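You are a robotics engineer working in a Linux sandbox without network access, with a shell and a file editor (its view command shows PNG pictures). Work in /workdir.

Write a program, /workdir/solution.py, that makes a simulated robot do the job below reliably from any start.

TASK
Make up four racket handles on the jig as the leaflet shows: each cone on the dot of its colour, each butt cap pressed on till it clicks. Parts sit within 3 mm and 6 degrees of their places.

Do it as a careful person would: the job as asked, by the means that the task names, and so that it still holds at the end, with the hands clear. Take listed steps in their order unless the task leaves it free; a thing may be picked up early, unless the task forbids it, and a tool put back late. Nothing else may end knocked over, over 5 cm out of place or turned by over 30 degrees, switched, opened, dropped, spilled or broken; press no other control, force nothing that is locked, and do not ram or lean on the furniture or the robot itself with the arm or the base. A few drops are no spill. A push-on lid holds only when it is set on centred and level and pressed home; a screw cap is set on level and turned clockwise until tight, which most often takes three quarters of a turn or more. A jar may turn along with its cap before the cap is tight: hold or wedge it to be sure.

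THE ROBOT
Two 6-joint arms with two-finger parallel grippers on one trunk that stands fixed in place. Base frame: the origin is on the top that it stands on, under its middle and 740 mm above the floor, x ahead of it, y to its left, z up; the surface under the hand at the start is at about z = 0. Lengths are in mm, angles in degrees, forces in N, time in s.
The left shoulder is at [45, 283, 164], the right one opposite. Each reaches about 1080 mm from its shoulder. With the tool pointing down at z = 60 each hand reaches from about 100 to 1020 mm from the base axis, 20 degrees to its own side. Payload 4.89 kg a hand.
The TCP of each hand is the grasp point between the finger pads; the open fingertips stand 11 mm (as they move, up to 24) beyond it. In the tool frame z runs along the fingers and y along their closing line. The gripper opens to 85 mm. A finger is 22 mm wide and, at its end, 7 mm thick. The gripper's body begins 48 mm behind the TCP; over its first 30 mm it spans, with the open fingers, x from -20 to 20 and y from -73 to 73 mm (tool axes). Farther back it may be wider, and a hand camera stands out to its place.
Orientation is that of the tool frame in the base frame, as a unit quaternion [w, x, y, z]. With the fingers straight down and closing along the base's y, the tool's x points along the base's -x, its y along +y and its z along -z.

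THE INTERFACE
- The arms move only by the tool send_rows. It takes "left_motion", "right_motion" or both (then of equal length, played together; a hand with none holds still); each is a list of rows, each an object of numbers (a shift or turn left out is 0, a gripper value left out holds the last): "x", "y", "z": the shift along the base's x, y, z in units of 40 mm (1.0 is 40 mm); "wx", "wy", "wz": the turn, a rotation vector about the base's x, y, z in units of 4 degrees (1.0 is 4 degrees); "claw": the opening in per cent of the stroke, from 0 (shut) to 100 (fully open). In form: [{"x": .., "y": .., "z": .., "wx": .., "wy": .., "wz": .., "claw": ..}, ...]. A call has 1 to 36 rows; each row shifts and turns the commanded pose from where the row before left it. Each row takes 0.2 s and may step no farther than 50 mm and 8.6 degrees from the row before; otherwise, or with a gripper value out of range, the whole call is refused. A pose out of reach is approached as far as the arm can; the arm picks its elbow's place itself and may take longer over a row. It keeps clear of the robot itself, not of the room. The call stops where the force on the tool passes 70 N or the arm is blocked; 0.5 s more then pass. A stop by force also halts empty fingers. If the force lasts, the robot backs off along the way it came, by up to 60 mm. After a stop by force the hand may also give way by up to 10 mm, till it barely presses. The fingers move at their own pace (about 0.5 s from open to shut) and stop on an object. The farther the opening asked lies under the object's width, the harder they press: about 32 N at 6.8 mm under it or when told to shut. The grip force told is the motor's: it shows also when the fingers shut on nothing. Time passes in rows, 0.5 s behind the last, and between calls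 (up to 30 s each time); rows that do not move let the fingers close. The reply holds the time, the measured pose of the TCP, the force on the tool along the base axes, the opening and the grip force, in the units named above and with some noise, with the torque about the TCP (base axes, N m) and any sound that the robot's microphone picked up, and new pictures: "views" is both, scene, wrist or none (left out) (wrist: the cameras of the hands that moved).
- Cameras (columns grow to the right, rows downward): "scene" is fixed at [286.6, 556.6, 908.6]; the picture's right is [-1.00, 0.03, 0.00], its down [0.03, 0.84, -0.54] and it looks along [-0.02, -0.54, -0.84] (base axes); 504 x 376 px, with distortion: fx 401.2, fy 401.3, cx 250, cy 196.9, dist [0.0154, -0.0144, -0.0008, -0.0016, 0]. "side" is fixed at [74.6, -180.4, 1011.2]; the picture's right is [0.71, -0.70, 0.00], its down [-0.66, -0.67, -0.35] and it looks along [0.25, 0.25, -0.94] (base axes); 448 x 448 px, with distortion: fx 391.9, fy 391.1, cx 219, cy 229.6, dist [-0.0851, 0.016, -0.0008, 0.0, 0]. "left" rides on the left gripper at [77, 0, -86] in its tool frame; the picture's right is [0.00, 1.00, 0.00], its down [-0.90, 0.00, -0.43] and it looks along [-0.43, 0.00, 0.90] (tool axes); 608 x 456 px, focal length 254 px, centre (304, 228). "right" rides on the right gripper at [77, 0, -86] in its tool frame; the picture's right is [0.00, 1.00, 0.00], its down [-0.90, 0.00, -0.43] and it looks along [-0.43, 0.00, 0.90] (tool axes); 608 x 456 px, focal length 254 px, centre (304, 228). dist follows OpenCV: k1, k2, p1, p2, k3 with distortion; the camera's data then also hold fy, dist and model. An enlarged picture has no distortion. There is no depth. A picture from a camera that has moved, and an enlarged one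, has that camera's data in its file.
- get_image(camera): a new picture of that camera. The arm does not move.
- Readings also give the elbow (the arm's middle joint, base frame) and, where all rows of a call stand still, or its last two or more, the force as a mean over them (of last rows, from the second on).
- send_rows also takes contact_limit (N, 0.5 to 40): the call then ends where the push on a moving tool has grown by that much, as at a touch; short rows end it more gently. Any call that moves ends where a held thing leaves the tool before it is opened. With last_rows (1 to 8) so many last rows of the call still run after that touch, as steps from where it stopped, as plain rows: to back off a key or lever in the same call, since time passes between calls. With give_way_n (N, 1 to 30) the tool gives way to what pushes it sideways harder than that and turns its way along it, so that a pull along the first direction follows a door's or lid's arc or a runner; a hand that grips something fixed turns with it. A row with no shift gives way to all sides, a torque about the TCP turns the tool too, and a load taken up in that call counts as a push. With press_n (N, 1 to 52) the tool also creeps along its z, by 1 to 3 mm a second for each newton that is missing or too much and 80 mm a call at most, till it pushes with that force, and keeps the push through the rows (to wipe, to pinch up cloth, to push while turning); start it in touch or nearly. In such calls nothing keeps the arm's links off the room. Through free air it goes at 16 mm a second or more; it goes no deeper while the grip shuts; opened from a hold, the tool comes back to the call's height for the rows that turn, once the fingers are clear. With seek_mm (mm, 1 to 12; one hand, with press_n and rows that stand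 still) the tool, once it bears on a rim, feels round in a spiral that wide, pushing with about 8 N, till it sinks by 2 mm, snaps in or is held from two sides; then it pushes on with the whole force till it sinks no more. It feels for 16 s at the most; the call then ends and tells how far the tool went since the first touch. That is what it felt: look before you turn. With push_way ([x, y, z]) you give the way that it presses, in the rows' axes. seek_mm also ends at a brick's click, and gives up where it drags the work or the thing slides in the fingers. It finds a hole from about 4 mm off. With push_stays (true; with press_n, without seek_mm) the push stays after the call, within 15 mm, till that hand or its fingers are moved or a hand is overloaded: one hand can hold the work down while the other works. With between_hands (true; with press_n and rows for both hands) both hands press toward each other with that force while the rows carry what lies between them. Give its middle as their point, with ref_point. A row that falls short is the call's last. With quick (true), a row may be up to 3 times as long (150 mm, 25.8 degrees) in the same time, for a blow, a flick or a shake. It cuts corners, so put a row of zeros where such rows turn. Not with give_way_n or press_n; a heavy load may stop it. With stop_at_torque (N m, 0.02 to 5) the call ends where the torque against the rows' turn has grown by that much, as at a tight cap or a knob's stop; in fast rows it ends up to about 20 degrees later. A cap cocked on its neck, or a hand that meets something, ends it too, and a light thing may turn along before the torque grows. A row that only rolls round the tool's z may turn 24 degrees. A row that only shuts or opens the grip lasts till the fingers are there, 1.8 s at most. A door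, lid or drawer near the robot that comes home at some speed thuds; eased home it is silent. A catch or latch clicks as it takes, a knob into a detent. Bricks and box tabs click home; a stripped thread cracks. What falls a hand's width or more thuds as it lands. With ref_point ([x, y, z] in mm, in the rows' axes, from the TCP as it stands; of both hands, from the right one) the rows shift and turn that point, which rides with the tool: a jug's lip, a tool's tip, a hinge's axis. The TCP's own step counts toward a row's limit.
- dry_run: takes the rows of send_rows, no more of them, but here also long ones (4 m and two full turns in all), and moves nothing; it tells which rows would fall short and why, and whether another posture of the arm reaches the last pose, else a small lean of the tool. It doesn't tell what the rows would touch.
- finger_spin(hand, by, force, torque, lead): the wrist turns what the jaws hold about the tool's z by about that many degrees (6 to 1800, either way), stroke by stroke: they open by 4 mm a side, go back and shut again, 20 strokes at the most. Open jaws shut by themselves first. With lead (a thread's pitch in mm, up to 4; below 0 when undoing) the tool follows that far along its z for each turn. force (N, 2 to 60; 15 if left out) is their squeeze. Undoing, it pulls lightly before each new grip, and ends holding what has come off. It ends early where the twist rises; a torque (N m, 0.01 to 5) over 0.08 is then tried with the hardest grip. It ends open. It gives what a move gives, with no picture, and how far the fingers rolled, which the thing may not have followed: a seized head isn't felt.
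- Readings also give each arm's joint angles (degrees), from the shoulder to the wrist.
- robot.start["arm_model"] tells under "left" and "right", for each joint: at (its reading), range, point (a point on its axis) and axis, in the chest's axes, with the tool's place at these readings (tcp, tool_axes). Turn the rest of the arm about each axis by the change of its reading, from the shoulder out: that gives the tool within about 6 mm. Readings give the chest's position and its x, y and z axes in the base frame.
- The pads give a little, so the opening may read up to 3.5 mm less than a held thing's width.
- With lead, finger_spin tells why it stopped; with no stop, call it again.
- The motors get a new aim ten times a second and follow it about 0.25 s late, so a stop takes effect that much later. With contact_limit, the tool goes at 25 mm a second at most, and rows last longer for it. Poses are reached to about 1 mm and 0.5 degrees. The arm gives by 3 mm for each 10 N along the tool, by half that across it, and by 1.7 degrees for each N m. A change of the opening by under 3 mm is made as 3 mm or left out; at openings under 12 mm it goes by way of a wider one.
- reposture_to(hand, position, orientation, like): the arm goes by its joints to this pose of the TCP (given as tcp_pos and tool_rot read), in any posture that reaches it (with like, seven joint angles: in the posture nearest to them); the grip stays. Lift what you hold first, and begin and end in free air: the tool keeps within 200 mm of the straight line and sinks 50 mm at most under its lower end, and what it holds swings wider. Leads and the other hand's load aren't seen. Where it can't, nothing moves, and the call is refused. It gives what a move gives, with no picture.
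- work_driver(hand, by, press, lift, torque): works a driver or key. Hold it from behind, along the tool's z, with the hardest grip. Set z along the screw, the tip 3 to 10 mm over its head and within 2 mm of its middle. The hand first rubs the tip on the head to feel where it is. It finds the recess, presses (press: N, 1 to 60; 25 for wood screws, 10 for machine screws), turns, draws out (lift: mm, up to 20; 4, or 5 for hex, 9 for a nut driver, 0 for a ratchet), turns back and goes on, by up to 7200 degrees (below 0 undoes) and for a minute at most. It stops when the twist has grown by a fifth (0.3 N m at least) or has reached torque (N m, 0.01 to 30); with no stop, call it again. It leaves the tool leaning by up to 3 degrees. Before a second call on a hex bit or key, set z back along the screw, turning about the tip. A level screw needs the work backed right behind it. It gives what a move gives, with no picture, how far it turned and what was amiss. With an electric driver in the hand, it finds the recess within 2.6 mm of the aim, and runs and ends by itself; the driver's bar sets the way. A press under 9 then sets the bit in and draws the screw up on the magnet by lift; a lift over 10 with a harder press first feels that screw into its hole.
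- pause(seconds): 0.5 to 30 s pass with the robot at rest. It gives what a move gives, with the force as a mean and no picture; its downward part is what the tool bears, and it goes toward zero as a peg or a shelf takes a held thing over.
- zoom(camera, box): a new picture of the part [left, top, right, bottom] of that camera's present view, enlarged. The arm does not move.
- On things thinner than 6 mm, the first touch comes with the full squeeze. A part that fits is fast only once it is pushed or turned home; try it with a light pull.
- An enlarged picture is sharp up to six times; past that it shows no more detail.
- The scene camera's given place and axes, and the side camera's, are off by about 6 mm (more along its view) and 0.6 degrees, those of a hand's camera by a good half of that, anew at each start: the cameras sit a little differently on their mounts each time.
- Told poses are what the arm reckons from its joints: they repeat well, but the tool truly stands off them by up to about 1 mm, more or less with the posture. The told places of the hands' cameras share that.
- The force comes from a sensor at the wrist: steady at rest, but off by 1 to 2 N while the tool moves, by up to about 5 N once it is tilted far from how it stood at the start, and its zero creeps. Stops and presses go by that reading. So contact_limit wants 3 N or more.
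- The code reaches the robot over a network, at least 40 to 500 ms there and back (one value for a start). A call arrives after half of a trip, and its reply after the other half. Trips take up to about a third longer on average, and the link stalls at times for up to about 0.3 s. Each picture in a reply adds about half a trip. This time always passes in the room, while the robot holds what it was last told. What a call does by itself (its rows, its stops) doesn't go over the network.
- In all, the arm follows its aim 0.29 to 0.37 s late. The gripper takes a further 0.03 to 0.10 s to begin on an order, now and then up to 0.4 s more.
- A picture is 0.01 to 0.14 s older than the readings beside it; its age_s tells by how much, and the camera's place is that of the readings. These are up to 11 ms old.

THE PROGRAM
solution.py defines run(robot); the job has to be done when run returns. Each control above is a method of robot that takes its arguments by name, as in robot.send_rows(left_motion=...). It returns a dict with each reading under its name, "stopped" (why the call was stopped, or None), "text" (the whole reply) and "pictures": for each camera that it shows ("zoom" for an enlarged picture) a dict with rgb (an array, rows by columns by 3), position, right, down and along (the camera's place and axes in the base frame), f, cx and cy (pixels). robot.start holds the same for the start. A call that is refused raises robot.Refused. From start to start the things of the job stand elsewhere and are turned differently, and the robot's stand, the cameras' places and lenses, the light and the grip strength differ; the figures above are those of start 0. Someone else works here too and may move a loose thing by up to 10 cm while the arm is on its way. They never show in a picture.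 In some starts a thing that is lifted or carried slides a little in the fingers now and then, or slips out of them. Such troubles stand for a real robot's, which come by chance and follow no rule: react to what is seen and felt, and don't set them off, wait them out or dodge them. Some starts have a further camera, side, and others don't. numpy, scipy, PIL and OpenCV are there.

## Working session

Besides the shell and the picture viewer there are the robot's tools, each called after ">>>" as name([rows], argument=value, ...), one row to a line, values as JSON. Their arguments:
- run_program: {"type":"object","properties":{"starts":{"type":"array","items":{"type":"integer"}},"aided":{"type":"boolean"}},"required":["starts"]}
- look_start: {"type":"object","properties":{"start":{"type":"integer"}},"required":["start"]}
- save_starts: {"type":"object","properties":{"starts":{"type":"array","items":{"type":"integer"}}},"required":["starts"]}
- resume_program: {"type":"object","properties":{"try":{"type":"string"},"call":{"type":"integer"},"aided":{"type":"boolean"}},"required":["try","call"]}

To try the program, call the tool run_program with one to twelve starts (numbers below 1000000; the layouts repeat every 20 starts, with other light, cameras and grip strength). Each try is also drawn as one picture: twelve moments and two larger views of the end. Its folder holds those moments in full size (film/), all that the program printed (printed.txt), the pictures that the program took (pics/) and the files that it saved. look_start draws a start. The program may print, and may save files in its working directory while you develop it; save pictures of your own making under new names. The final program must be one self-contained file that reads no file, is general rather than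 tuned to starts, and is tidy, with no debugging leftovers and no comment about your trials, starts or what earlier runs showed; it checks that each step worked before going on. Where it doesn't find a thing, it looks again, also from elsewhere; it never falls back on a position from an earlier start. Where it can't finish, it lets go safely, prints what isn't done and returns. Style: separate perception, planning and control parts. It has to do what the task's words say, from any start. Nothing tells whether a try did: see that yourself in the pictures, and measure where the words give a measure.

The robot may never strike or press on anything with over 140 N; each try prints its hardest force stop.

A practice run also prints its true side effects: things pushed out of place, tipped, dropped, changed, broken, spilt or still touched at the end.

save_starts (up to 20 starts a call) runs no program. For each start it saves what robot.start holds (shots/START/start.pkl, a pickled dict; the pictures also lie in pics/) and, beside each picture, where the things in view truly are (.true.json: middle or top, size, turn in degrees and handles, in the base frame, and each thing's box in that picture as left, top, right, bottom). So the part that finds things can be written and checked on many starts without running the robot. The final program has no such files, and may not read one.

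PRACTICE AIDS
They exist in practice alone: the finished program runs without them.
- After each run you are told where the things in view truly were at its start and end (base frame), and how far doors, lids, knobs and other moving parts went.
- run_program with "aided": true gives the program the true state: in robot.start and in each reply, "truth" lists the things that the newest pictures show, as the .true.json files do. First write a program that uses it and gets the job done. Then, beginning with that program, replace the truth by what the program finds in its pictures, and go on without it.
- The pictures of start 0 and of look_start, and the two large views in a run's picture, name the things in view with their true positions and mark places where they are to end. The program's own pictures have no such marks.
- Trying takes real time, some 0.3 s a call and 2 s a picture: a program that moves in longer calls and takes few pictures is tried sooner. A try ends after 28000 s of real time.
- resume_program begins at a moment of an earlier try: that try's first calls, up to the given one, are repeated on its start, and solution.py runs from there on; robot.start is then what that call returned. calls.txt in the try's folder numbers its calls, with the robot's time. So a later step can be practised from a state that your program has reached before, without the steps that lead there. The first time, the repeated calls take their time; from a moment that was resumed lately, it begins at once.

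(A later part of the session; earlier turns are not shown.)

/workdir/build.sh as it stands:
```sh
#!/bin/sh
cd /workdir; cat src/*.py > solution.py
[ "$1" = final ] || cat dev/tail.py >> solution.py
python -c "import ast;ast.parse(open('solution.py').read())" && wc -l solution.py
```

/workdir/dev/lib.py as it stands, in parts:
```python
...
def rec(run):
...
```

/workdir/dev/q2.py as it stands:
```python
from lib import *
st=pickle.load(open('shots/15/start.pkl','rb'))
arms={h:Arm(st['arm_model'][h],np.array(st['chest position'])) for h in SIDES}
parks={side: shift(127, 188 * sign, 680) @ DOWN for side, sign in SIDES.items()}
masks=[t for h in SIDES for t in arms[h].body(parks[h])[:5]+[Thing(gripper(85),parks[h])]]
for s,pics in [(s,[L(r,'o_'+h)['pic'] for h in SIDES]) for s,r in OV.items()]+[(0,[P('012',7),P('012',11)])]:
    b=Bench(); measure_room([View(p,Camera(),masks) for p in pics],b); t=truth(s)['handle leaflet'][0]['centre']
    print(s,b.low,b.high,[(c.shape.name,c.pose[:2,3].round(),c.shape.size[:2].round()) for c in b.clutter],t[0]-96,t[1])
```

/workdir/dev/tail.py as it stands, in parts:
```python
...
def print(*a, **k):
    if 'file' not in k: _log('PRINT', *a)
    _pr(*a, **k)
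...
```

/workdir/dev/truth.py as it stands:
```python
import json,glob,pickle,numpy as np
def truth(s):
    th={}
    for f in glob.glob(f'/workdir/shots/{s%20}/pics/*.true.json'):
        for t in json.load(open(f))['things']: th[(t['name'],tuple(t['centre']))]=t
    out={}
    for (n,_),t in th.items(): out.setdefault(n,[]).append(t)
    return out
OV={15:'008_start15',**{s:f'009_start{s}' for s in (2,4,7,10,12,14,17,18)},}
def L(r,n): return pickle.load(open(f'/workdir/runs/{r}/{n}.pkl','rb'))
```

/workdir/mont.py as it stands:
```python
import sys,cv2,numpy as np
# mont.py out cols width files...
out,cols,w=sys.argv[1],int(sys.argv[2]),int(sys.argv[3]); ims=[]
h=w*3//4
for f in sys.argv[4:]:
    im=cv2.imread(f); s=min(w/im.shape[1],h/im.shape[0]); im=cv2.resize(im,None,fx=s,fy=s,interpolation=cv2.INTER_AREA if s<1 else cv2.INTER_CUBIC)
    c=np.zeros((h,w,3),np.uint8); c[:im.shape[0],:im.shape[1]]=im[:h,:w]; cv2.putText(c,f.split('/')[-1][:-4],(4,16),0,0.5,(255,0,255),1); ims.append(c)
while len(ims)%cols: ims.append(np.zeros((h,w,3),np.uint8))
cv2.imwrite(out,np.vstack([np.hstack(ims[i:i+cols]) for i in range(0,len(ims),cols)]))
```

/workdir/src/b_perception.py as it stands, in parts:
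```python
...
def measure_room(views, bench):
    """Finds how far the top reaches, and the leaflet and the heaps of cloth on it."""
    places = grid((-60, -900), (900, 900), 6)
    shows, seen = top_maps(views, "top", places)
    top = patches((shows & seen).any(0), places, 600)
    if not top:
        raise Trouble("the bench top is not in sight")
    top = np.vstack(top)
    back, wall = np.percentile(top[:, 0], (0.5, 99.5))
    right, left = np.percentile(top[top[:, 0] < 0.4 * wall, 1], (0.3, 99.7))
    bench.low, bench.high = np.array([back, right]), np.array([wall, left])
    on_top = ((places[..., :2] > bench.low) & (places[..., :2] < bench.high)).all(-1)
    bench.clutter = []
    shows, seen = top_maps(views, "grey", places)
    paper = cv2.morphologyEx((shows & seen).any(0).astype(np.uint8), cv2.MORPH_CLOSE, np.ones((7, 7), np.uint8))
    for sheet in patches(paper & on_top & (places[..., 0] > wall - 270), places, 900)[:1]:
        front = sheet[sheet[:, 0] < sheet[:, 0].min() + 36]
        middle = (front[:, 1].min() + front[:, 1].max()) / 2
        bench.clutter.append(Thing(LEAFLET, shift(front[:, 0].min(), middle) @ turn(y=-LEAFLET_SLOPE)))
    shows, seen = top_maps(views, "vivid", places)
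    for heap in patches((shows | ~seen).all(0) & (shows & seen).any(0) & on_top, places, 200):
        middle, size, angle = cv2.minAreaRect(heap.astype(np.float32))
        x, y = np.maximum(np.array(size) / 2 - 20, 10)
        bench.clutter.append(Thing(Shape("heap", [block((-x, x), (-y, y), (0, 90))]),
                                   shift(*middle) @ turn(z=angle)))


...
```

```bash
cd /workdir && python - <<'E'
p='src/b_perception.py'; s=open(p).read()
s=s.replace("right, left = np.percentile(top[top[:, 0] < 0.4 * wall, 1], (0.3, 99.7))","right, left = np.percentile(top[:, 1], (0.3, 99.7))")
open(p,'w').write(s)
E
python dev/q2.py | sed 's/array//g' | cut -c1-40,60-200; ./build.sh; python mont.py v/a.png 7 220 $(for s in 0 1 2 3 4 5 7 8 9 10 11 12 13 14 15 16 17 18 19; do ls shots/$s/pics/*left.png; done)
```

```text
15 [ -54. -750.] [786. 600.] [('leaflet' ([330., 450.])), ('heap', ([426., 471.]), ([122., 140.])), ('heap', ([ 426., -652.]), ([ 92., 186.]))] 565.0 -106.0
2 [ -60. -546.] [690. 804.] [('leaflet',330., 450.])), ('heap', ([ 318., -444.]), ([140., 140.])), ('heap', ([315., 681.]), ([122., 122.]))] 465.0 75.0
4 [ -60. -552.] [642. 792.] [('leaflet',330., 450.])), ('heap', ([ 267., -453.]), ([134., 134.])), ('heap', ([270., 666.]), ([128., 140.]))] 417.0 81.0
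7 [ -60. -654.] [642. 708.] [('leaflet',330., 450.])), ('heap', ([ 269., -550.]), ([106., 178.])), ('heap', ([270., 582.]), ([128., 140.]))] 423.0 17.0
10 [ -54. -588.] [786. 750.] [('leaflet'[330., 450.])), ('heap', ([ 423., -495.]), ([134., 134.])), ('heap', ([420., 621.]), ([122., 140.]))] 553.0 87.0
12 [ -60. -648.] [690. 702.] [('leaflet'[330., 450.])), ('heap', ([ 318., -546.]), ([ 97., 174.])), ('heap', ([315., 579.]), ([122., 134.]))] 472.0 -38.0
14 [ -60. -600.] [642. 750.] [('leaflet'[330., 450.])), ('heap', ([ 267., -495.]), ([146., 134.])), ('heap', ([276., 630.]), ([140., 152.]))] 404.0 51.0
17 [ -60. -552.] [696. 846.] [('leaflet'[330., 450.])), ('heap', ([ 318., -396.]), ([128., 128.])), ('heap', ([309., 735.]), ([122., 122.]))] 468.0 145.0
18 [ -60. -696.] [642.   643.24] [('leaf), ([330., 450.])), ('heap', ([ 265., -597.]), ([100., 182.])), ('heap', ([273., 522.]), ([128., 134.]))] 411.0 -47.0
0 [ -60. -588.] [738. 756.] [('leaflet',330., 450.])), ('heap', ([375., 633.]), ([134., 146.])), ('heap', ([ 375., -495.]), ([134., 122.]))] 511.0 71.0
1831 solution.py
```

View /workdir/v/a.png

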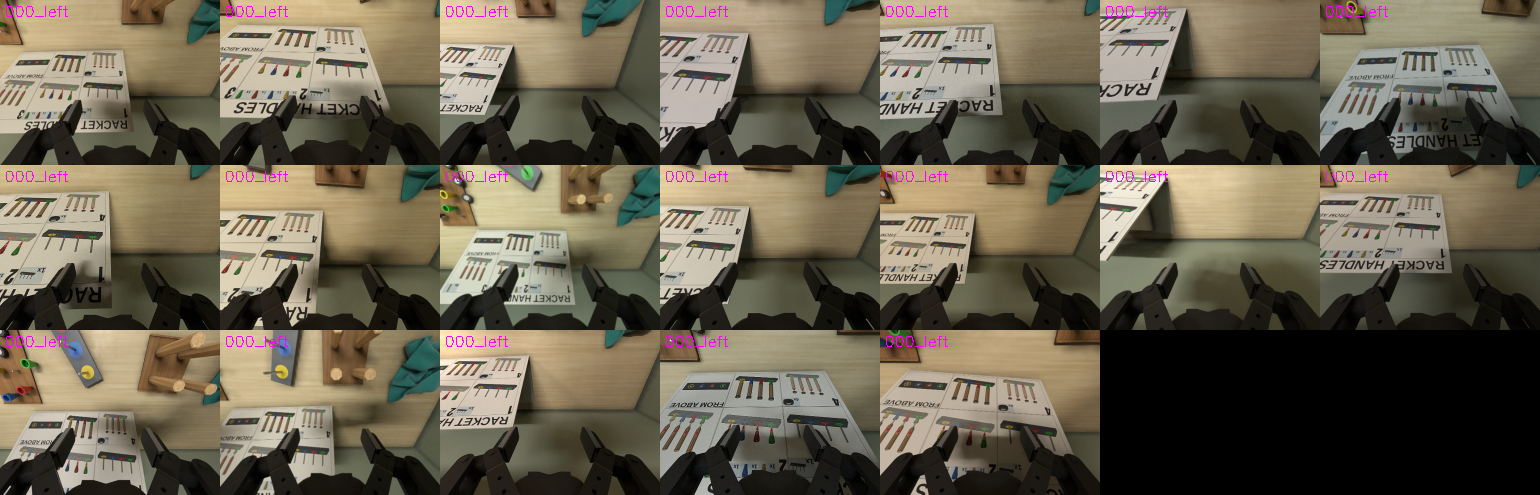

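>>> run_program(starts=[22,34,32,24], aided=true)

```text
start 22: the program ran to its end; ended at 898 s after 490 calls; force stops 0; side effects: none; picture: runs/013_start22/film.png
truly, at the start (base frame, mm): handle jig middle [158.0, 210.0, 61.0], turned -169.0 degrees; handle cone middle [373.0, -118.0, 33.0], turned 32.0 degrees; wooden handle middle [240.0, 431.0, 83.0], turned 90.0 degrees; handle cone middle [347.0, -177.0, 33.0], turned 67.0 degrees; wooden handle middle [240.0, 359.0, 83.0], turned 90.0 degrees; handle cone middle [351.0, -62.0, 25.0], turned 142.0 degrees; wooden handle middle [320.0, 431.0, 83.0], turned 90.0 degrees; handle cone middle [308.0, -109.0, 33.0], turned 90.0 degrees; wooden handle middle [320.0, 359.0, 83.0], turned 90.0 degrees; butt cap middle [204.0, -150.0, 16.0], turned 138.0 degrees; butt cap middle [286.0, -230.0, 12.0], turned 6.0 degrees; butt cap middle [252.0, -58.0, 12.0], turned -26.0 degrees; butt cap middle [257.0, -181.0, 16.0], turned 90.0 degrees; handle leaflet middle [561.0, 75.0, 133.0], turned -91.0 degrees; cone board middle [300.0, -145.0, 17.0], turned -90.0 degrees; handle board middle [280.0, 395.0, 22.0], turned -90.0 degrees
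truly, at the end (base frame, mm): handle jig middle [158.0, 210.0, 61.0], turned -169.0 degrees; handle cone middle [260.0, 230.0, 51.0], turned 68.0 degrees; wooden handle middle [261.0, 231.0, 139.0], turned -79.0 degrees; handle cone middle [192.0, 217.0, 51.0], turned 112.0 degrees; wooden handle middle [55.0, 189.0, 139.0], turned 102.0 degrees; handle cone middle [124.0, 203.0, 51.0], turned 177.0 degrees; wooden handle middle [192.0, 217.0, 139.0], turned -124.0 degrees; handle cone middle [55.0, 189.0, 51.0], turned -94.0 degrees; wooden handle middle [124.0, 203.0, 139.0], turned 101.0 degrees; butt cap middle [124.0, 203.0, 211.0], turned 147.0 degrees; butt cap middle [261.0, 231.0, 211.0], turned -168.0 degrees; butt cap middle [192.0, 217.0, 211.0], turned -34.0 degrees; butt cap middle [55.0, 189.0, 211.0], turned 102.0 degrees
Trouble: the yellow cone has slipped out of the fingers
Trouble: the handle has slipped out of the fingers
All four handles are made up.

start 34: the program ran to its end; ended at 879 s after 480 calls; force stops 0; side effects: none; picture: runs/013_start34/film.png
truly, at the start (base frame, mm): handle jig middle [167.0, 50.0, 61.0], turned -109.0 degrees; handle cone middle [304.0, -249.0, 33.0], turned 9.0 degrees; wooden handle middle [194.0, 351.0, 83.0], turned 111.0 degrees; handle cone middle [280.0, -95.0, 10.0], turned -179.0 degrees; wooden handle middle [220.0, 284.0, 83.0], turned 111.0 degrees; handle cone middle [302.0, -201.0, 33.0], turned 4.0 degrees; wooden handle middle [268.0, 380.0, 83.0], turned 111.0 degrees; handle cone middle [251.0, -192.0, 33.0], turned -87.0 degrees; wooden handle middle [294.0, 313.0, 83.0], turned 111.0 degrees; butt cap middle [352.0, -173.0, 16.0], turned -59.0 degrees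; butt cap middle [152.0, -231.0, 16.0], turned 90.0 degrees; butt cap middle [227.0, -135.0, 16.0], turned 31.0 degrees; butt cap middle [205.0, -217.0, 16.0], turned -99.0 degrees; handle leaflet middle [500.0, 51.0, 133.0], turned -90.0 degrees; cone board middle [250.0, -195.0, 17.0], turned -90.0 degrees; handle board middle [244.0, 332.0, 22.0], turned -69.0 degrees
truly, at the end (base frame, mm): handle jig middle [167.0, 50.0, 61.0], turned -109.0 degrees; handle cone middle [200.0, 149.0, 51.0], turned 65.0 degrees; wooden handle middle [201.0, 150.0, 139.0], turned 117.0 degrees; handle cone middle [178.0, 83.0, 51.0], turned -94.0 degrees; wooden handle middle [134.0, -50.0, 139.0], turned 26.0 degrees; handle cone middle [156.0, 17.0, 51.0], turned 91.0 degrees; wooden handle middle [178.0, 83.0, 139.0], turned 26.0 degrees; handle cone middle [133.0, -49.0, 51.0], turned -6.0 degrees; wooden handle middle [156.0, 17.0, 139.0], turned 27.0 degrees; butt cap middle [201.0, 150.0, 211.0], turned -19.0 degrees; butt cap middle [178.0, 83.0, 211.0], turned 116.0 degrees; butt cap middle [134.0, -50.0, 211.0], turned 27.0 degrees; butt cap middle [156.0, 17.0, 211.0], turned -108.0 degrees; unwinder leaflet middle [529.0, -365.0, 813.0], turned -90.0 degrees
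Trouble: the handle is not where it was
Trouble: the handle is not where it was
All four handles are made up.

start 32: the program ran to its end; ended at 883 s after 462 calls; force stops 0; side effects: none; picture: runs/013_start32/film.png
truly, at the start (base frame, mm): handle jig middle [147.0, 156.0, 61.0], turned 173.0 degrees; handle cone middle [313.0, -296.0, 33.0], turned -153.0 degrees; wooden handle middle [234.0, 337.0, 83.0], turned 95.0 degrees; handle cone middle [336.0, -149.0, 25.0], turned 152.0 degrees; wooden handle middle [234.0, 265.0, 83.0], turned 102.0 degrees; handle cone middle [400.0, -242.0, 33.0], turned 46.0 degrees; wooden handle middle [315.0, 336.0, 83.0], turned 94.0 degrees; handle cone middle [337.0, -233.0, 33.0], turned -94.0 degrees; wooden handle middle [314.0, 265.0, 83.0], turned 88.0 degrees; butt cap middle [244.0, -330.0, 12.0], turned -174.0 degrees; butt cap middle [207.0, -227.0, 16.0], turned 12.0 degrees; butt cap middle [262.0, -165.0, 14.0], turned -89.0 degrees; butt cap middle [398.0, -185.0, 16.0], turned 89.0 degrees; handle leaflet middle [568.0, -38.0, 133.0], turned -90.0 degrees; cone board middle [300.0, -245.0, 17.0], turned -90.0 degrees; red t-shirt middle [317.0, -544.0, 32.0], its own corners (two of the hem, then the upper outer ends) [[396.0, -540.0, 1.0], [324.0, -548.0, 1.0], [268.0, -446.0, 1.0], [372.0, -621.0, 1.0]], the middle of its top edge [233.0, -522.0, 5.0], 21% lying open
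truly, at the end (base frame, mm): handle jig middle [147.0, 156.0, 61.0], turned 173.0 degrees; handle cone middle [251.0, 144.0, 51.0], turned -99.0 degrees; wooden handle middle [251.0, 144.0, 139.0], turned 83.0 degrees; handle cone middle [181.0, 152.0, 51.0], turned -169.0 degrees; wooden handle middle [43.0, 169.0, 139.0], turned 128.0 degrees; handle cone middle [112.0, 160.0, 51.0], turned 116.0 degrees; wooden handle middle [113.0, 160.0, 139.0], turned 128.0 degrees; handle cone middle [43.0, 169.0, 51.0], turned -20.0 degrees; wooden handle middle [182.0, 152.0, 139.0], turned 83.0 degrees; butt cap middle [43.0, 169.0, 211.0], turned -141.0 degrees; butt cap middle [251.0, 144.0, 211.0], turned 38.0 degrees; butt cap middle [182.0, 152.0, 211.0], turned -97.0 degrees; butt cap middle [113.0, 160.0, 211.0], turned 174.0 degrees
Trouble: the fingers have missed the butt cap
All four handles are made up.

start 24: the program ran to its end; ended at 725 s after 432 calls; force stops 0; side effects: none; picture: runs/013_start24/film.png
truly, at the start (base frame, mm): handle jig middle [160.0, 125.0, 61.0], turned -90.0 degrees; handle cone middle [306.0, -100.0, 33.0], turned -5.0 degrees; wooden handle middle [205.0, 428.0, 83.0], turned 88.0 degrees; handle cone middle [271.0, -177.0, 33.0], turned 63.0 degrees; wooden handle middle [203.0, 356.0, 83.0], turned 88.0 degrees; handle cone middle [338.0, -181.0, 33.0], turned 90.0 degrees; wooden handle middle [285.0, 426.0, 83.0], turned 88.0 degrees; handle cone middle [298.0, -52.0, 25.0], turned -59.0 degrees; wooden handle middle [282.0, 354.0, 83.0], turned 88.0 degrees; butt cap middle [167.0, -132.0, 16.0], turned -132.0 degrees; butt cap middle [180.0, -197.0, 16.0], turned 177.0 degrees;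 butt cap middle [204.0, -60.0, 12.0], turned 82.0 degrees; butt cap middle [226.0, -195.0, 16.0], turned 0.0 degrees; handle leaflet middle [513.0, 81.0, 133.0], turned -88.0 degrees; cone board middle [250.0, -145.0, 17.0], turned -90.0 degrees; handle board middle [244.0, 391.0, 22.0], turned -92.0 degrees
truly, at the end (base frame, mm): handle jig middle [160.0, 125.0, 61.0], turned -90.0 degrees; handle cone middle [160.0, 230.0, 51.0], turned 31.0 degrees; wooden handle middle [160.0, 230.0, 139.0], turned -180.0 degrees; handle cone middle [160.0, 160.0, 51.0], turned 103.0 degrees; wooden handle middle [160.0, 20.0, 139.0], turned 90.0 degrees; handle cone middle [160.0, 90.0, 51.0], turned 132.0 degrees; wooden handle middle [160.0, 160.0, 139.0], turned -135.0 degrees; handle cone middle [160.0, 20.0, 51.0], turned -60.0 degrees; wooden handle middle [160.0, 90.0, 139.0], turned 45.0 degrees; butt cap middle [160.0, 90.0, 211.0], turned -135.0 degrees; butt cap middle [160.0, 160.0, 211.0], turned -135.0 degrees; butt cap middle [160.0, 230.0, 211.0], turned 46.0 degrees; butt cap middle [160.0, 20.0, 211.0], turned 0.0 degrees
Trouble: the right arm did not get there: it fell short
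All four handles are made up.
```

```bash
cd /workdir; for s in 22 34 32 24; do echo "#### $s"; ls -la --time-style=full-iso runs/013_start$s/solution.py runs/013_start$s/log.txt | awk '{printf "%s ",substr($7,1,8)}'; echo; grep -v "^\[.*\]       [a-z]* [a-z\[]" runs/013_start$s/log.txt | grep -B5 -A3 "PRINT Trouble\|DRY\|NOROUTE" | cut -c1-185 | head -34; done
```

```text
#### 22
20:42:01 20:21:55 
[ 57  133s] == cone 0
[ 60  145s]   plan right c2.5 g0 open40 lean1 pick0.9 [ 310.2 -109.3   65.3]
[ 62  147s]   examine yellow cone [ 308.  -109.9   32.6] h0.5 t0.0 s1.00 ERR [ 0.  -0.9 -0.4] yaw 0.5 tilt 0
[ 64  148s]   plan right c1.6 g0 open40 lean0 pick0.9 [ 308.  -109.9   65.3]
[ 71  165s]      right {} [176.7, 110.9, 193.5] F [-0.6, -0.1, -0.2] w 0.0 stopped in row 14 (right hand): the held thing left the tool; the comm ['heard: thud']
[ 71  165s] PRINT Trouble: the yellow cone has slipped out of the fingers
[ 83  187s] survey True [ -60. -546.] [690. 798.] ['yellow', 'blue', 'red', 'green'] [('leaflet', array([468.,  78.])), ('heap', array([ 324., -444.])), ('heap', array([309., 675.]))]
[ 83  187s] == cone 1
[ 87  198s]   plan right c2.3 g0 open40 lean1 pick0.9 [353.4 -62.1  57.3]
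--
[267  605s] == handle 3
[269  610s]   plan right c3.3 g0 open39 lean15 pick1.9 [240.6 427.1 147.9]
[271  612s]   examine handle [240.5 429.6  83. ] h-0.3 t0.0 s0.99 ERR [ 0.5 -0.4 -0. ] yaw -0.3 tilt 0
[273  614s]   plan right c2.9 g0 open39 lean15 pick1.9 [240.5 427.5 147.9]
[283  634s]      right {} [255.4, 382.5, 225.3] F [-1.3, -1.0, -0.4] w 0.0 stopped in row 5 (right hand): the held thing left the tool; the comma []
[283  634s] PRINT Trouble: the handle has slipped out of the fingers
[297  661s] survey True [ -60. -546.] [690. 798.] ['yellow', 'blue', 'red', 'green'] [('leaflet', array([468.,  78.])), ('heap', array([ 324., -444.])), ('heap', array([309., 675.]))]
[297  661s] == handle 3
[301  683s]   plan right c11.8 g0.5 open39 lean45 pick6.1 [338.7 271.3  37.5]
#### 34
20:41:58 20:21:55 
[235  510s] == handle 3
[237  514s]   plan left c3.9 g0 open39 lean14 pick2.0 [198.8 356.6 147.9]
[238  515s]     track True handle board [244.5 340.6   4. ] h17.1 t0.0 s1.00 ERR [  0.5   0.6 -18. ] yaw 0.1 tilt 0 moved [-0.7  5.1  0. ]
[238  515s]     track True handle [195.1 363.4  83. ] h-29.9 t0.1 s0.97 ERR [ 0.1  0.4 -0. ] yaw 2.1 tilt 0 moved [-1.   6.5 -0. ]
[239  516s]   examine handle [194.9 363.   83. ] h-32.0 t0.0 s0.96 ERR [-0.1  0.  -0. ] yaw 0.0 tilt 0
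[239  522s]   NOROUTE right [194.9 363.  238.2]
[239  528s]   NOROUTE right [194.9 363.  238.2]
[239  534s]   NOROUTE right [194.9 363.  238.2]
[240  548s]   DRY left hand would fall short: row 3 (row 3: the arm would meet the robot's body; short by 15.0 mm and 0.0 degrees; no clear posture reaches the last pose from here; it d
[241  548s]   DRY left hand would fall short: row 2 (row 2: the arm would meet the robot's body; short by 6.0 mm and 0.0 degrees; no clear posture reaches the last pose from here; it do
[242  549s]   DRY left hand would fall short: row 4 (row 4: the arm would meet the robot's body; short by 53.0 mm and 8.0 degrees; no clear posture reaches the last pose from here; it d
[242  558s]   plan None
[245  574s]   plan left c12.2 g0.5 open39 lean45 pick5.2 [209.4 353.9 148.6]
[247  575s]    examine TROUBLE the handle is not where it was
[247  575s] PRINT Trouble: the handle is not where it was
[260  599s] survey True [ -60. -600.] [642. 750.] ['yellow', 'blue', 'red', 'green'] [('leaflet', array([408.,  54.])), ('heap', array([ 267., -495.])), ('heap', array([267., 630.]))]
[260  599s] == handle 3
[265  621s]   plan right c2.1 g0 open39 lean0 pick1.1 [194.2 363.1 148.2]
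[267  623s]    examine TROUBLE the handle is not where it was
[267  623s] PRINT Trouble: the handle is not where it was
[279  652s] survey True [ -60. -600.] [642. 750.] ['yellow', 'blue', 'red', 'green'] [('leaflet', array([408.,  54.])), ('heap', array([ 267., -495.])), ('heap', array([267., 630.]))]
[279  652s] == handle 3
[279  658s]   NOROUTE right [193.8 363.  238.2]
[279  663s]   NOROUTE right [193.8 363.  238.2]
[279  669s]   NOROUTE right [193.8 363.  238.2]
[280  686s]   DRY left hand would fall short: row 7 (row 7: the arm would meet the robot's body; short by 39.0 mm and 0.0 degrees; no clear posture reaches the last pose from here; it d
[281  687s]   DRY left hand would fall short: row 7 (row 7: the arm would meet the robot's body; short by 32.0 mm and 0.0 degrees; no clear posture reaches the last pose from here; it d
[282  687s]   DRY left hand would fall short: row 7 (row 7: the arm would meet the robot's body; short by 52.0 mm and 0.0 degrees; no clear posture reaches the last pose from here; it d
[282  694s]   plan None
[288  707s]   examine handle [195.  362.3  83. ] h12.5 t0.0 s0.98 ERR [ 0.  -0.7  0. ] yaw -0.5 tilt 0
[291  711s]   plan right c1.7 g0 open39 lean0 pick1.1 [195.  362.3 148.2]
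#### 32
20:41:22 20:21:56 
[351  866s] == butt cap 2
[354  876s]   plan left c6.4 g0 open44 lean6 pick3.5 [ 243.1 -332.3   33.5]
[355  877s]     track True cone board [ 304.3 -245.     4. ] h-0.3 t0.0 s0.95 ERR [  4.3   0.  -13. ] yaw -0.3 tilt 0 moved [ 6.2 -0.2 -0. ]
[356  878s]   examine butt cap [ 244.1 -329.9   13. ] h6.6 t22.3 s1.00 ERR [0.1 0.1 1. ] yaw 0.6 tilt 21
[358  880s]   plan left c5.0 g0 open44 lean7 pick3.1 [ 244.2 -332.6   34.1]
[363  893s] PRINT Trouble: the fingers have missed the butt cap
[375  915s] survey True [ -60. -648.] [690. 702.] ['green', 'red', 'blue', 'yellow'] [('leaflet', array([474., -39.])), ('heap', array([ 318., -552.])), ('heap', array([324., 576.]))]
[375  915s] == butt cap 3
[379  934s]   plan right c6.2 g0.5 open44 lean0 pick3.1 [ 333.5 -389.    28.8]
#### 24
20:38:14 20:21:56 
[408  923s]   seated butt cap [160.5 230.  210.8] h91.6 t0.6 s0.99 ERR [ 1.5  0.  -1.2] yaw 0.6 tilt 0 off [-0.3  0.6 -0.2]
[413  928s]   seated butt cap [160.5 230.3 211.2] h91.3 t1.0 s1.00 ERR [ 1.5  0.3 -0.8] yaw 0.3 tilt 0 off [-0.3  0.9  0.2]
[416  936s]      right {'contact_limit': 5} [160.2, 230.0, 242.9] F [0.0, -0.4, 2.2] w 0.0 stopped in row 13 (right hand): the force on the tool changed by as mu []
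[417  943s]      right {'press_n': 18, 'push_way': [0, 0, -1]} [160.6, 231.0, 242.1] F [-0.3, 0.0, 17.0] w 0.0  []
[419  954s]      right {'press_n': 34, 'push_way': [0, 0, -1]} [161.0, 231.6, 240.9] F [-0.1, -2.0, 33.5] w 0.0  ['heard: snap']
[421  961s] PRINT Trouble: the right arm did not get there: it fell short
[432  978s] survey True [ -60. -552.] [642. 798.] ['yellow', 'blue', 'red', 'green'] [('leaflet', array([420.,  84.])), ('heap', array([ 267., -444.])), ('heap', array([264., 678.]))]
[432  978s] == butt cap 3
[432  978s] PRINT All four handles are made up.
```

View /workdir/runs/013_start22/film.png

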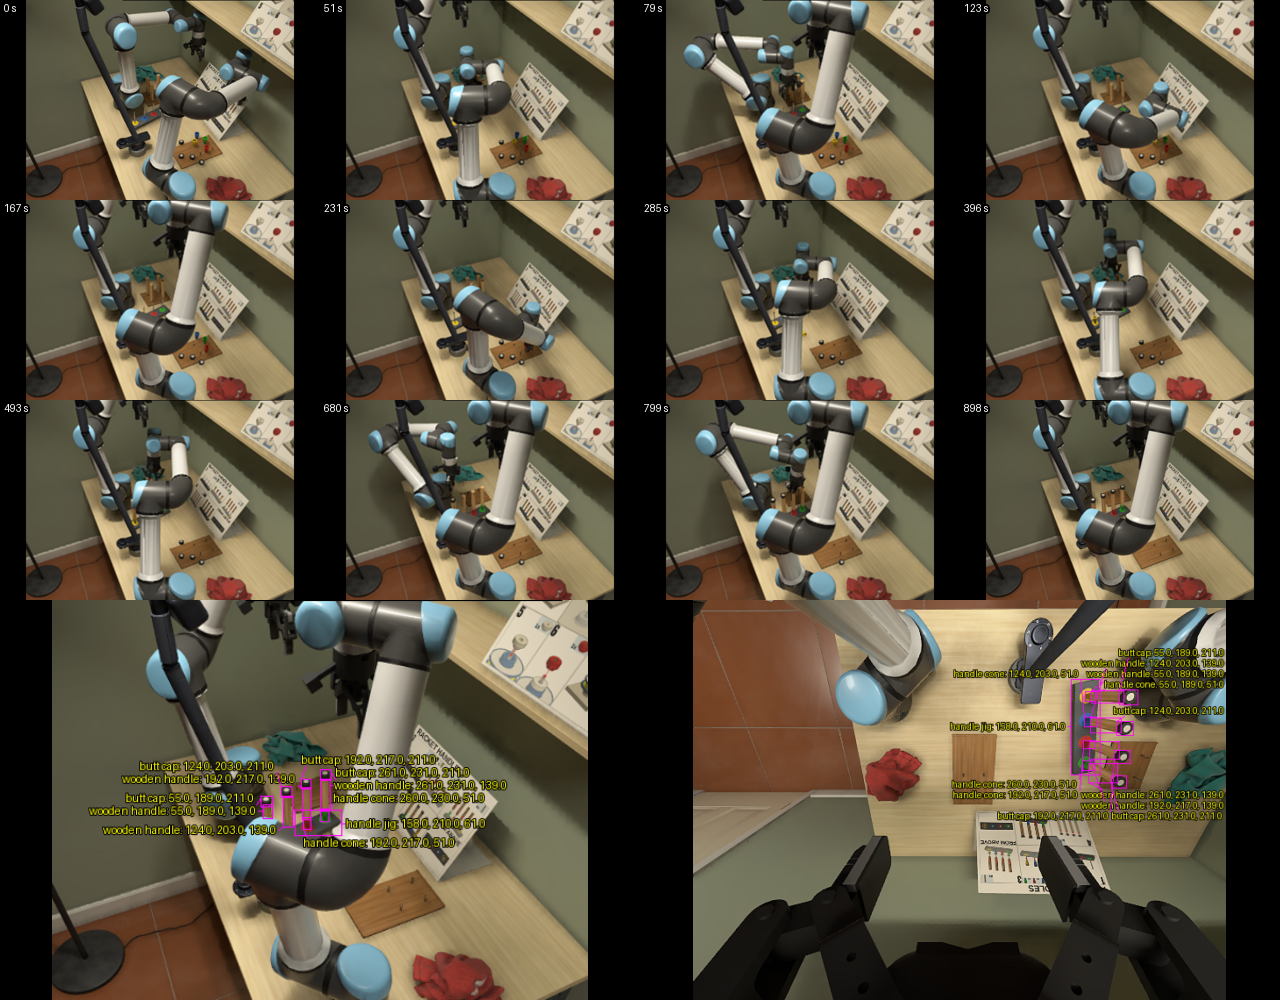

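```bash
cd /workdir; grep -n "handle board\|== handle\|plan \|examine handle\|stopped" runs/013_start34/log.txt | sed -n '/== handle 0/,$p' | cut -c1-170 | head -36; grep "handle board" runs/013_start34/log.txt | head -3 | cut -c1-120; python - <<'E'
import sys; sys.path.insert(0,'dev')
from lib import *
R=rec('013_start24')
for n in range(416,423):
    c,a,r=R[n]; m=a.get('right_motion',[]); print(n,c,{k:v for k,v in a.items() if 'motion' not in k},len(m),np.round([sum(x.get(k,0) for x in m)*40 for k in 'xyz'],1),r.get('right_tcp_pos'),r.get('right_ft_force'))
E
python mont.py v/a.png 3 500 runs/013_start34/o247*.jpg runs/013_start34/o267*.jpg runs/013_start34/o260*.jpg
```

```text
88:[162  340s] == handle 0
89:[165  349s]   plan left c2.8 g0 open39 lean1 pick1.1 [221.9 285.9 148.2]
91:[167  350s]   examine handle [219.4 284.   83. ] h-23.6 t0.0 s0.94 ERR [-0.6  0.  -0. ] yaw 0.4 tilt 0
92:[169  351s]   plan left c1.7 g0 open39 lean0 pick1.1 [219.4 284.  148.2]
96:[184  385s]      left {'contact_limit': 8} [135.0, -50.0, 205.0] F [0.0, 0.2, 1.3] w 24.0 stopped in row 9 (left hand): the force on the tool changed by as much []
99:[188  390s] == handle 1
100:[190  393s]   plan left c2.6 g0 open39 lean1 pick1.1 [294.  312.9 148.2]
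101:[192  395s]   examine handle [293.6 313.1  83. ] h20.9 t0.0 s0.90 ERR [-0.4  1.1  0. ] yaw -0.1 tilt 0
102:[194  396s]   plan left c1.6 g0 open39 lean0 pick1.1 [293.6 313.1 148.2]
105:[207  434s]      left {'contact_limit': 8} [155.3, 16.7, 203.0] F [0.5, 0.1, 1.8] w 24.0 stopped in row 10 (left hand): the force on the tool changed by as muc []
108:[211  441s] == handle 2
109:[213  445s]   plan left c4.1 g0.5 open39 lean0 pick1.9 [269.8 374.5 158.2]
110:[214  447s]     track True handle board [245.3 335.5   4. ] h20.2 t0.0 s0.91 ERR [  1.3   0.5 -18. ] yaw 0.2 tilt 0 moved [ 2.3  3.5 -0. ]
112:[215  448s]   examine handle [269.5 382.7  83. ] h20.3 t0.0 s0.96 ERR [-0.5  0.7  0. ] yaw 0.3 tilt 0
113:[217  451s]   plan left c2.0 g0 open39 lean0 pick1.3 [269.5 382.7 148.2]
116:[231  503s]      left {'contact_limit': 8} [175.8, 82.5, 203.5] F [3.2, -1.1, 1.9] w 24.0 stopped in row 10 (left hand): the force on the tool changed by as muc []
119:[235  510s] == handle 3
120:[237  514s]   plan left c3.9 g0 open39 lean14 pick2.0 [198.8 356.6 147.9]
121:[238  515s]     track True handle board [244.5 340.6   4. ] h17.1 t0.0 s1.00 ERR [  0.5   0.6 -18. ] yaw 0.1 tilt 0 moved [-0.7  5.1  0. ]
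123:[239  516s]   examine handle [194.9 363.   83. ] h-32.0 t0.0 s0.96 ERR [-0.1  0.  -0. ] yaw 0.0 tilt 0
130:[242  558s]   plan None
131:[245  574s]   plan left c12.2 g0.5 open39 lean45 pick5.2 [209.4 353.9 148.6]
137:[260  599s]       handle board [247.6 341.7   4. ] h16.5 t0.0 s0.98
143:[260  599s] == handle 3
144:[265  621s]   plan right c2.1 g0 open39 lean0 pick1.1 [194.2 363.1 148.2]
150:[279  652s]       handle board [247.6 341.3   4. ] h16.6 t0.0 s0.97
156:[279  652s] == handle 3
163:[282  694s]   plan None
164:[288  707s]   examine handle [195.  362.3  83. ] h12.5 t0.0 s0.98 ERR [ 0.  -0.7  0. ] yaw -0.5 tilt 0
165:[291  711s]   plan right c1.7 g0 open39 lean0 pick1.1 [195.  362.3 148.2]
166:[293  712s]   examine handle [194.9 362.9  83. ] h11.6 t0.0 s0.97 ERR [-0.1 -0.1  0. ] yaw -1.4 tilt 0
167:[295  714s]   plan right c1.5 g0 open39 lean0 pick1.2 [194.9 362.9 148.2]
171:[310  758s]      right {'contact_limit': 8} [201.5, 150.3, 204.0] F [-0.5, -0.5, 1.0] w 24.0 stopped in row 10 (right hand): the force on the tool changed by as mu []
177:[325  783s]       handle board [243.2 341.1   4. ] h17.6 t0.0 s0.99
183:[329  795s]   plan left c3.7 g0 open44 lean0 pick2.1 [ 228.4 -134.2   36.8]
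185:[333  798s]   plan left c2.9 g0 open44 lean1 pick2.1 [ 226.9 -134.    36.9]
[ 14   43s]       handle board [249.7 328.5   4. ] h21.4 t0.0 s0.94
[ 56  133s]       handle board [244.4 333.    4. ] h21.4 t0.0 s0.95
[162  340s]       handle board [244.5 333.    4. ] h21.4 t0.0 s0.95
416 send_rows {'contact_limit': 5} 14 [  0.   0. -13.] [160.2, 230.0, 242.9] [0.0, -0.4, 2.2]
417 send_rows {'press_n': 18, 'push_way': [0, 0, -1]} 6 [0 0 0] [160.6, 231.0, 242.1] [-0.3, 0.0, 17.0]
418 send_rows {} 2 [0.  0.  5.4] [160.1, 230.2, 242.6] [0.0, 0.1, 7.1]
419 send_rows {'press_n': 34, 'push_way': [0, 0, -1]} 6 [0 0 0] [161.0, 231.6, 240.9] [-0.1, -2.0, 33.5]
420 send_rows {} 2 [ 0.   0.  10.2] [160.8, 230.8, 241.2] [0.1, -0.7, 13.3]
421 send_rows {} 3 [-0.3 -0.5  9.7] [159.9, 229.4, 244.3] [-0.2, 0.4, 0.6]
422 dry_run {} 8 [ -32.9 -417.4  435.7] None None
```

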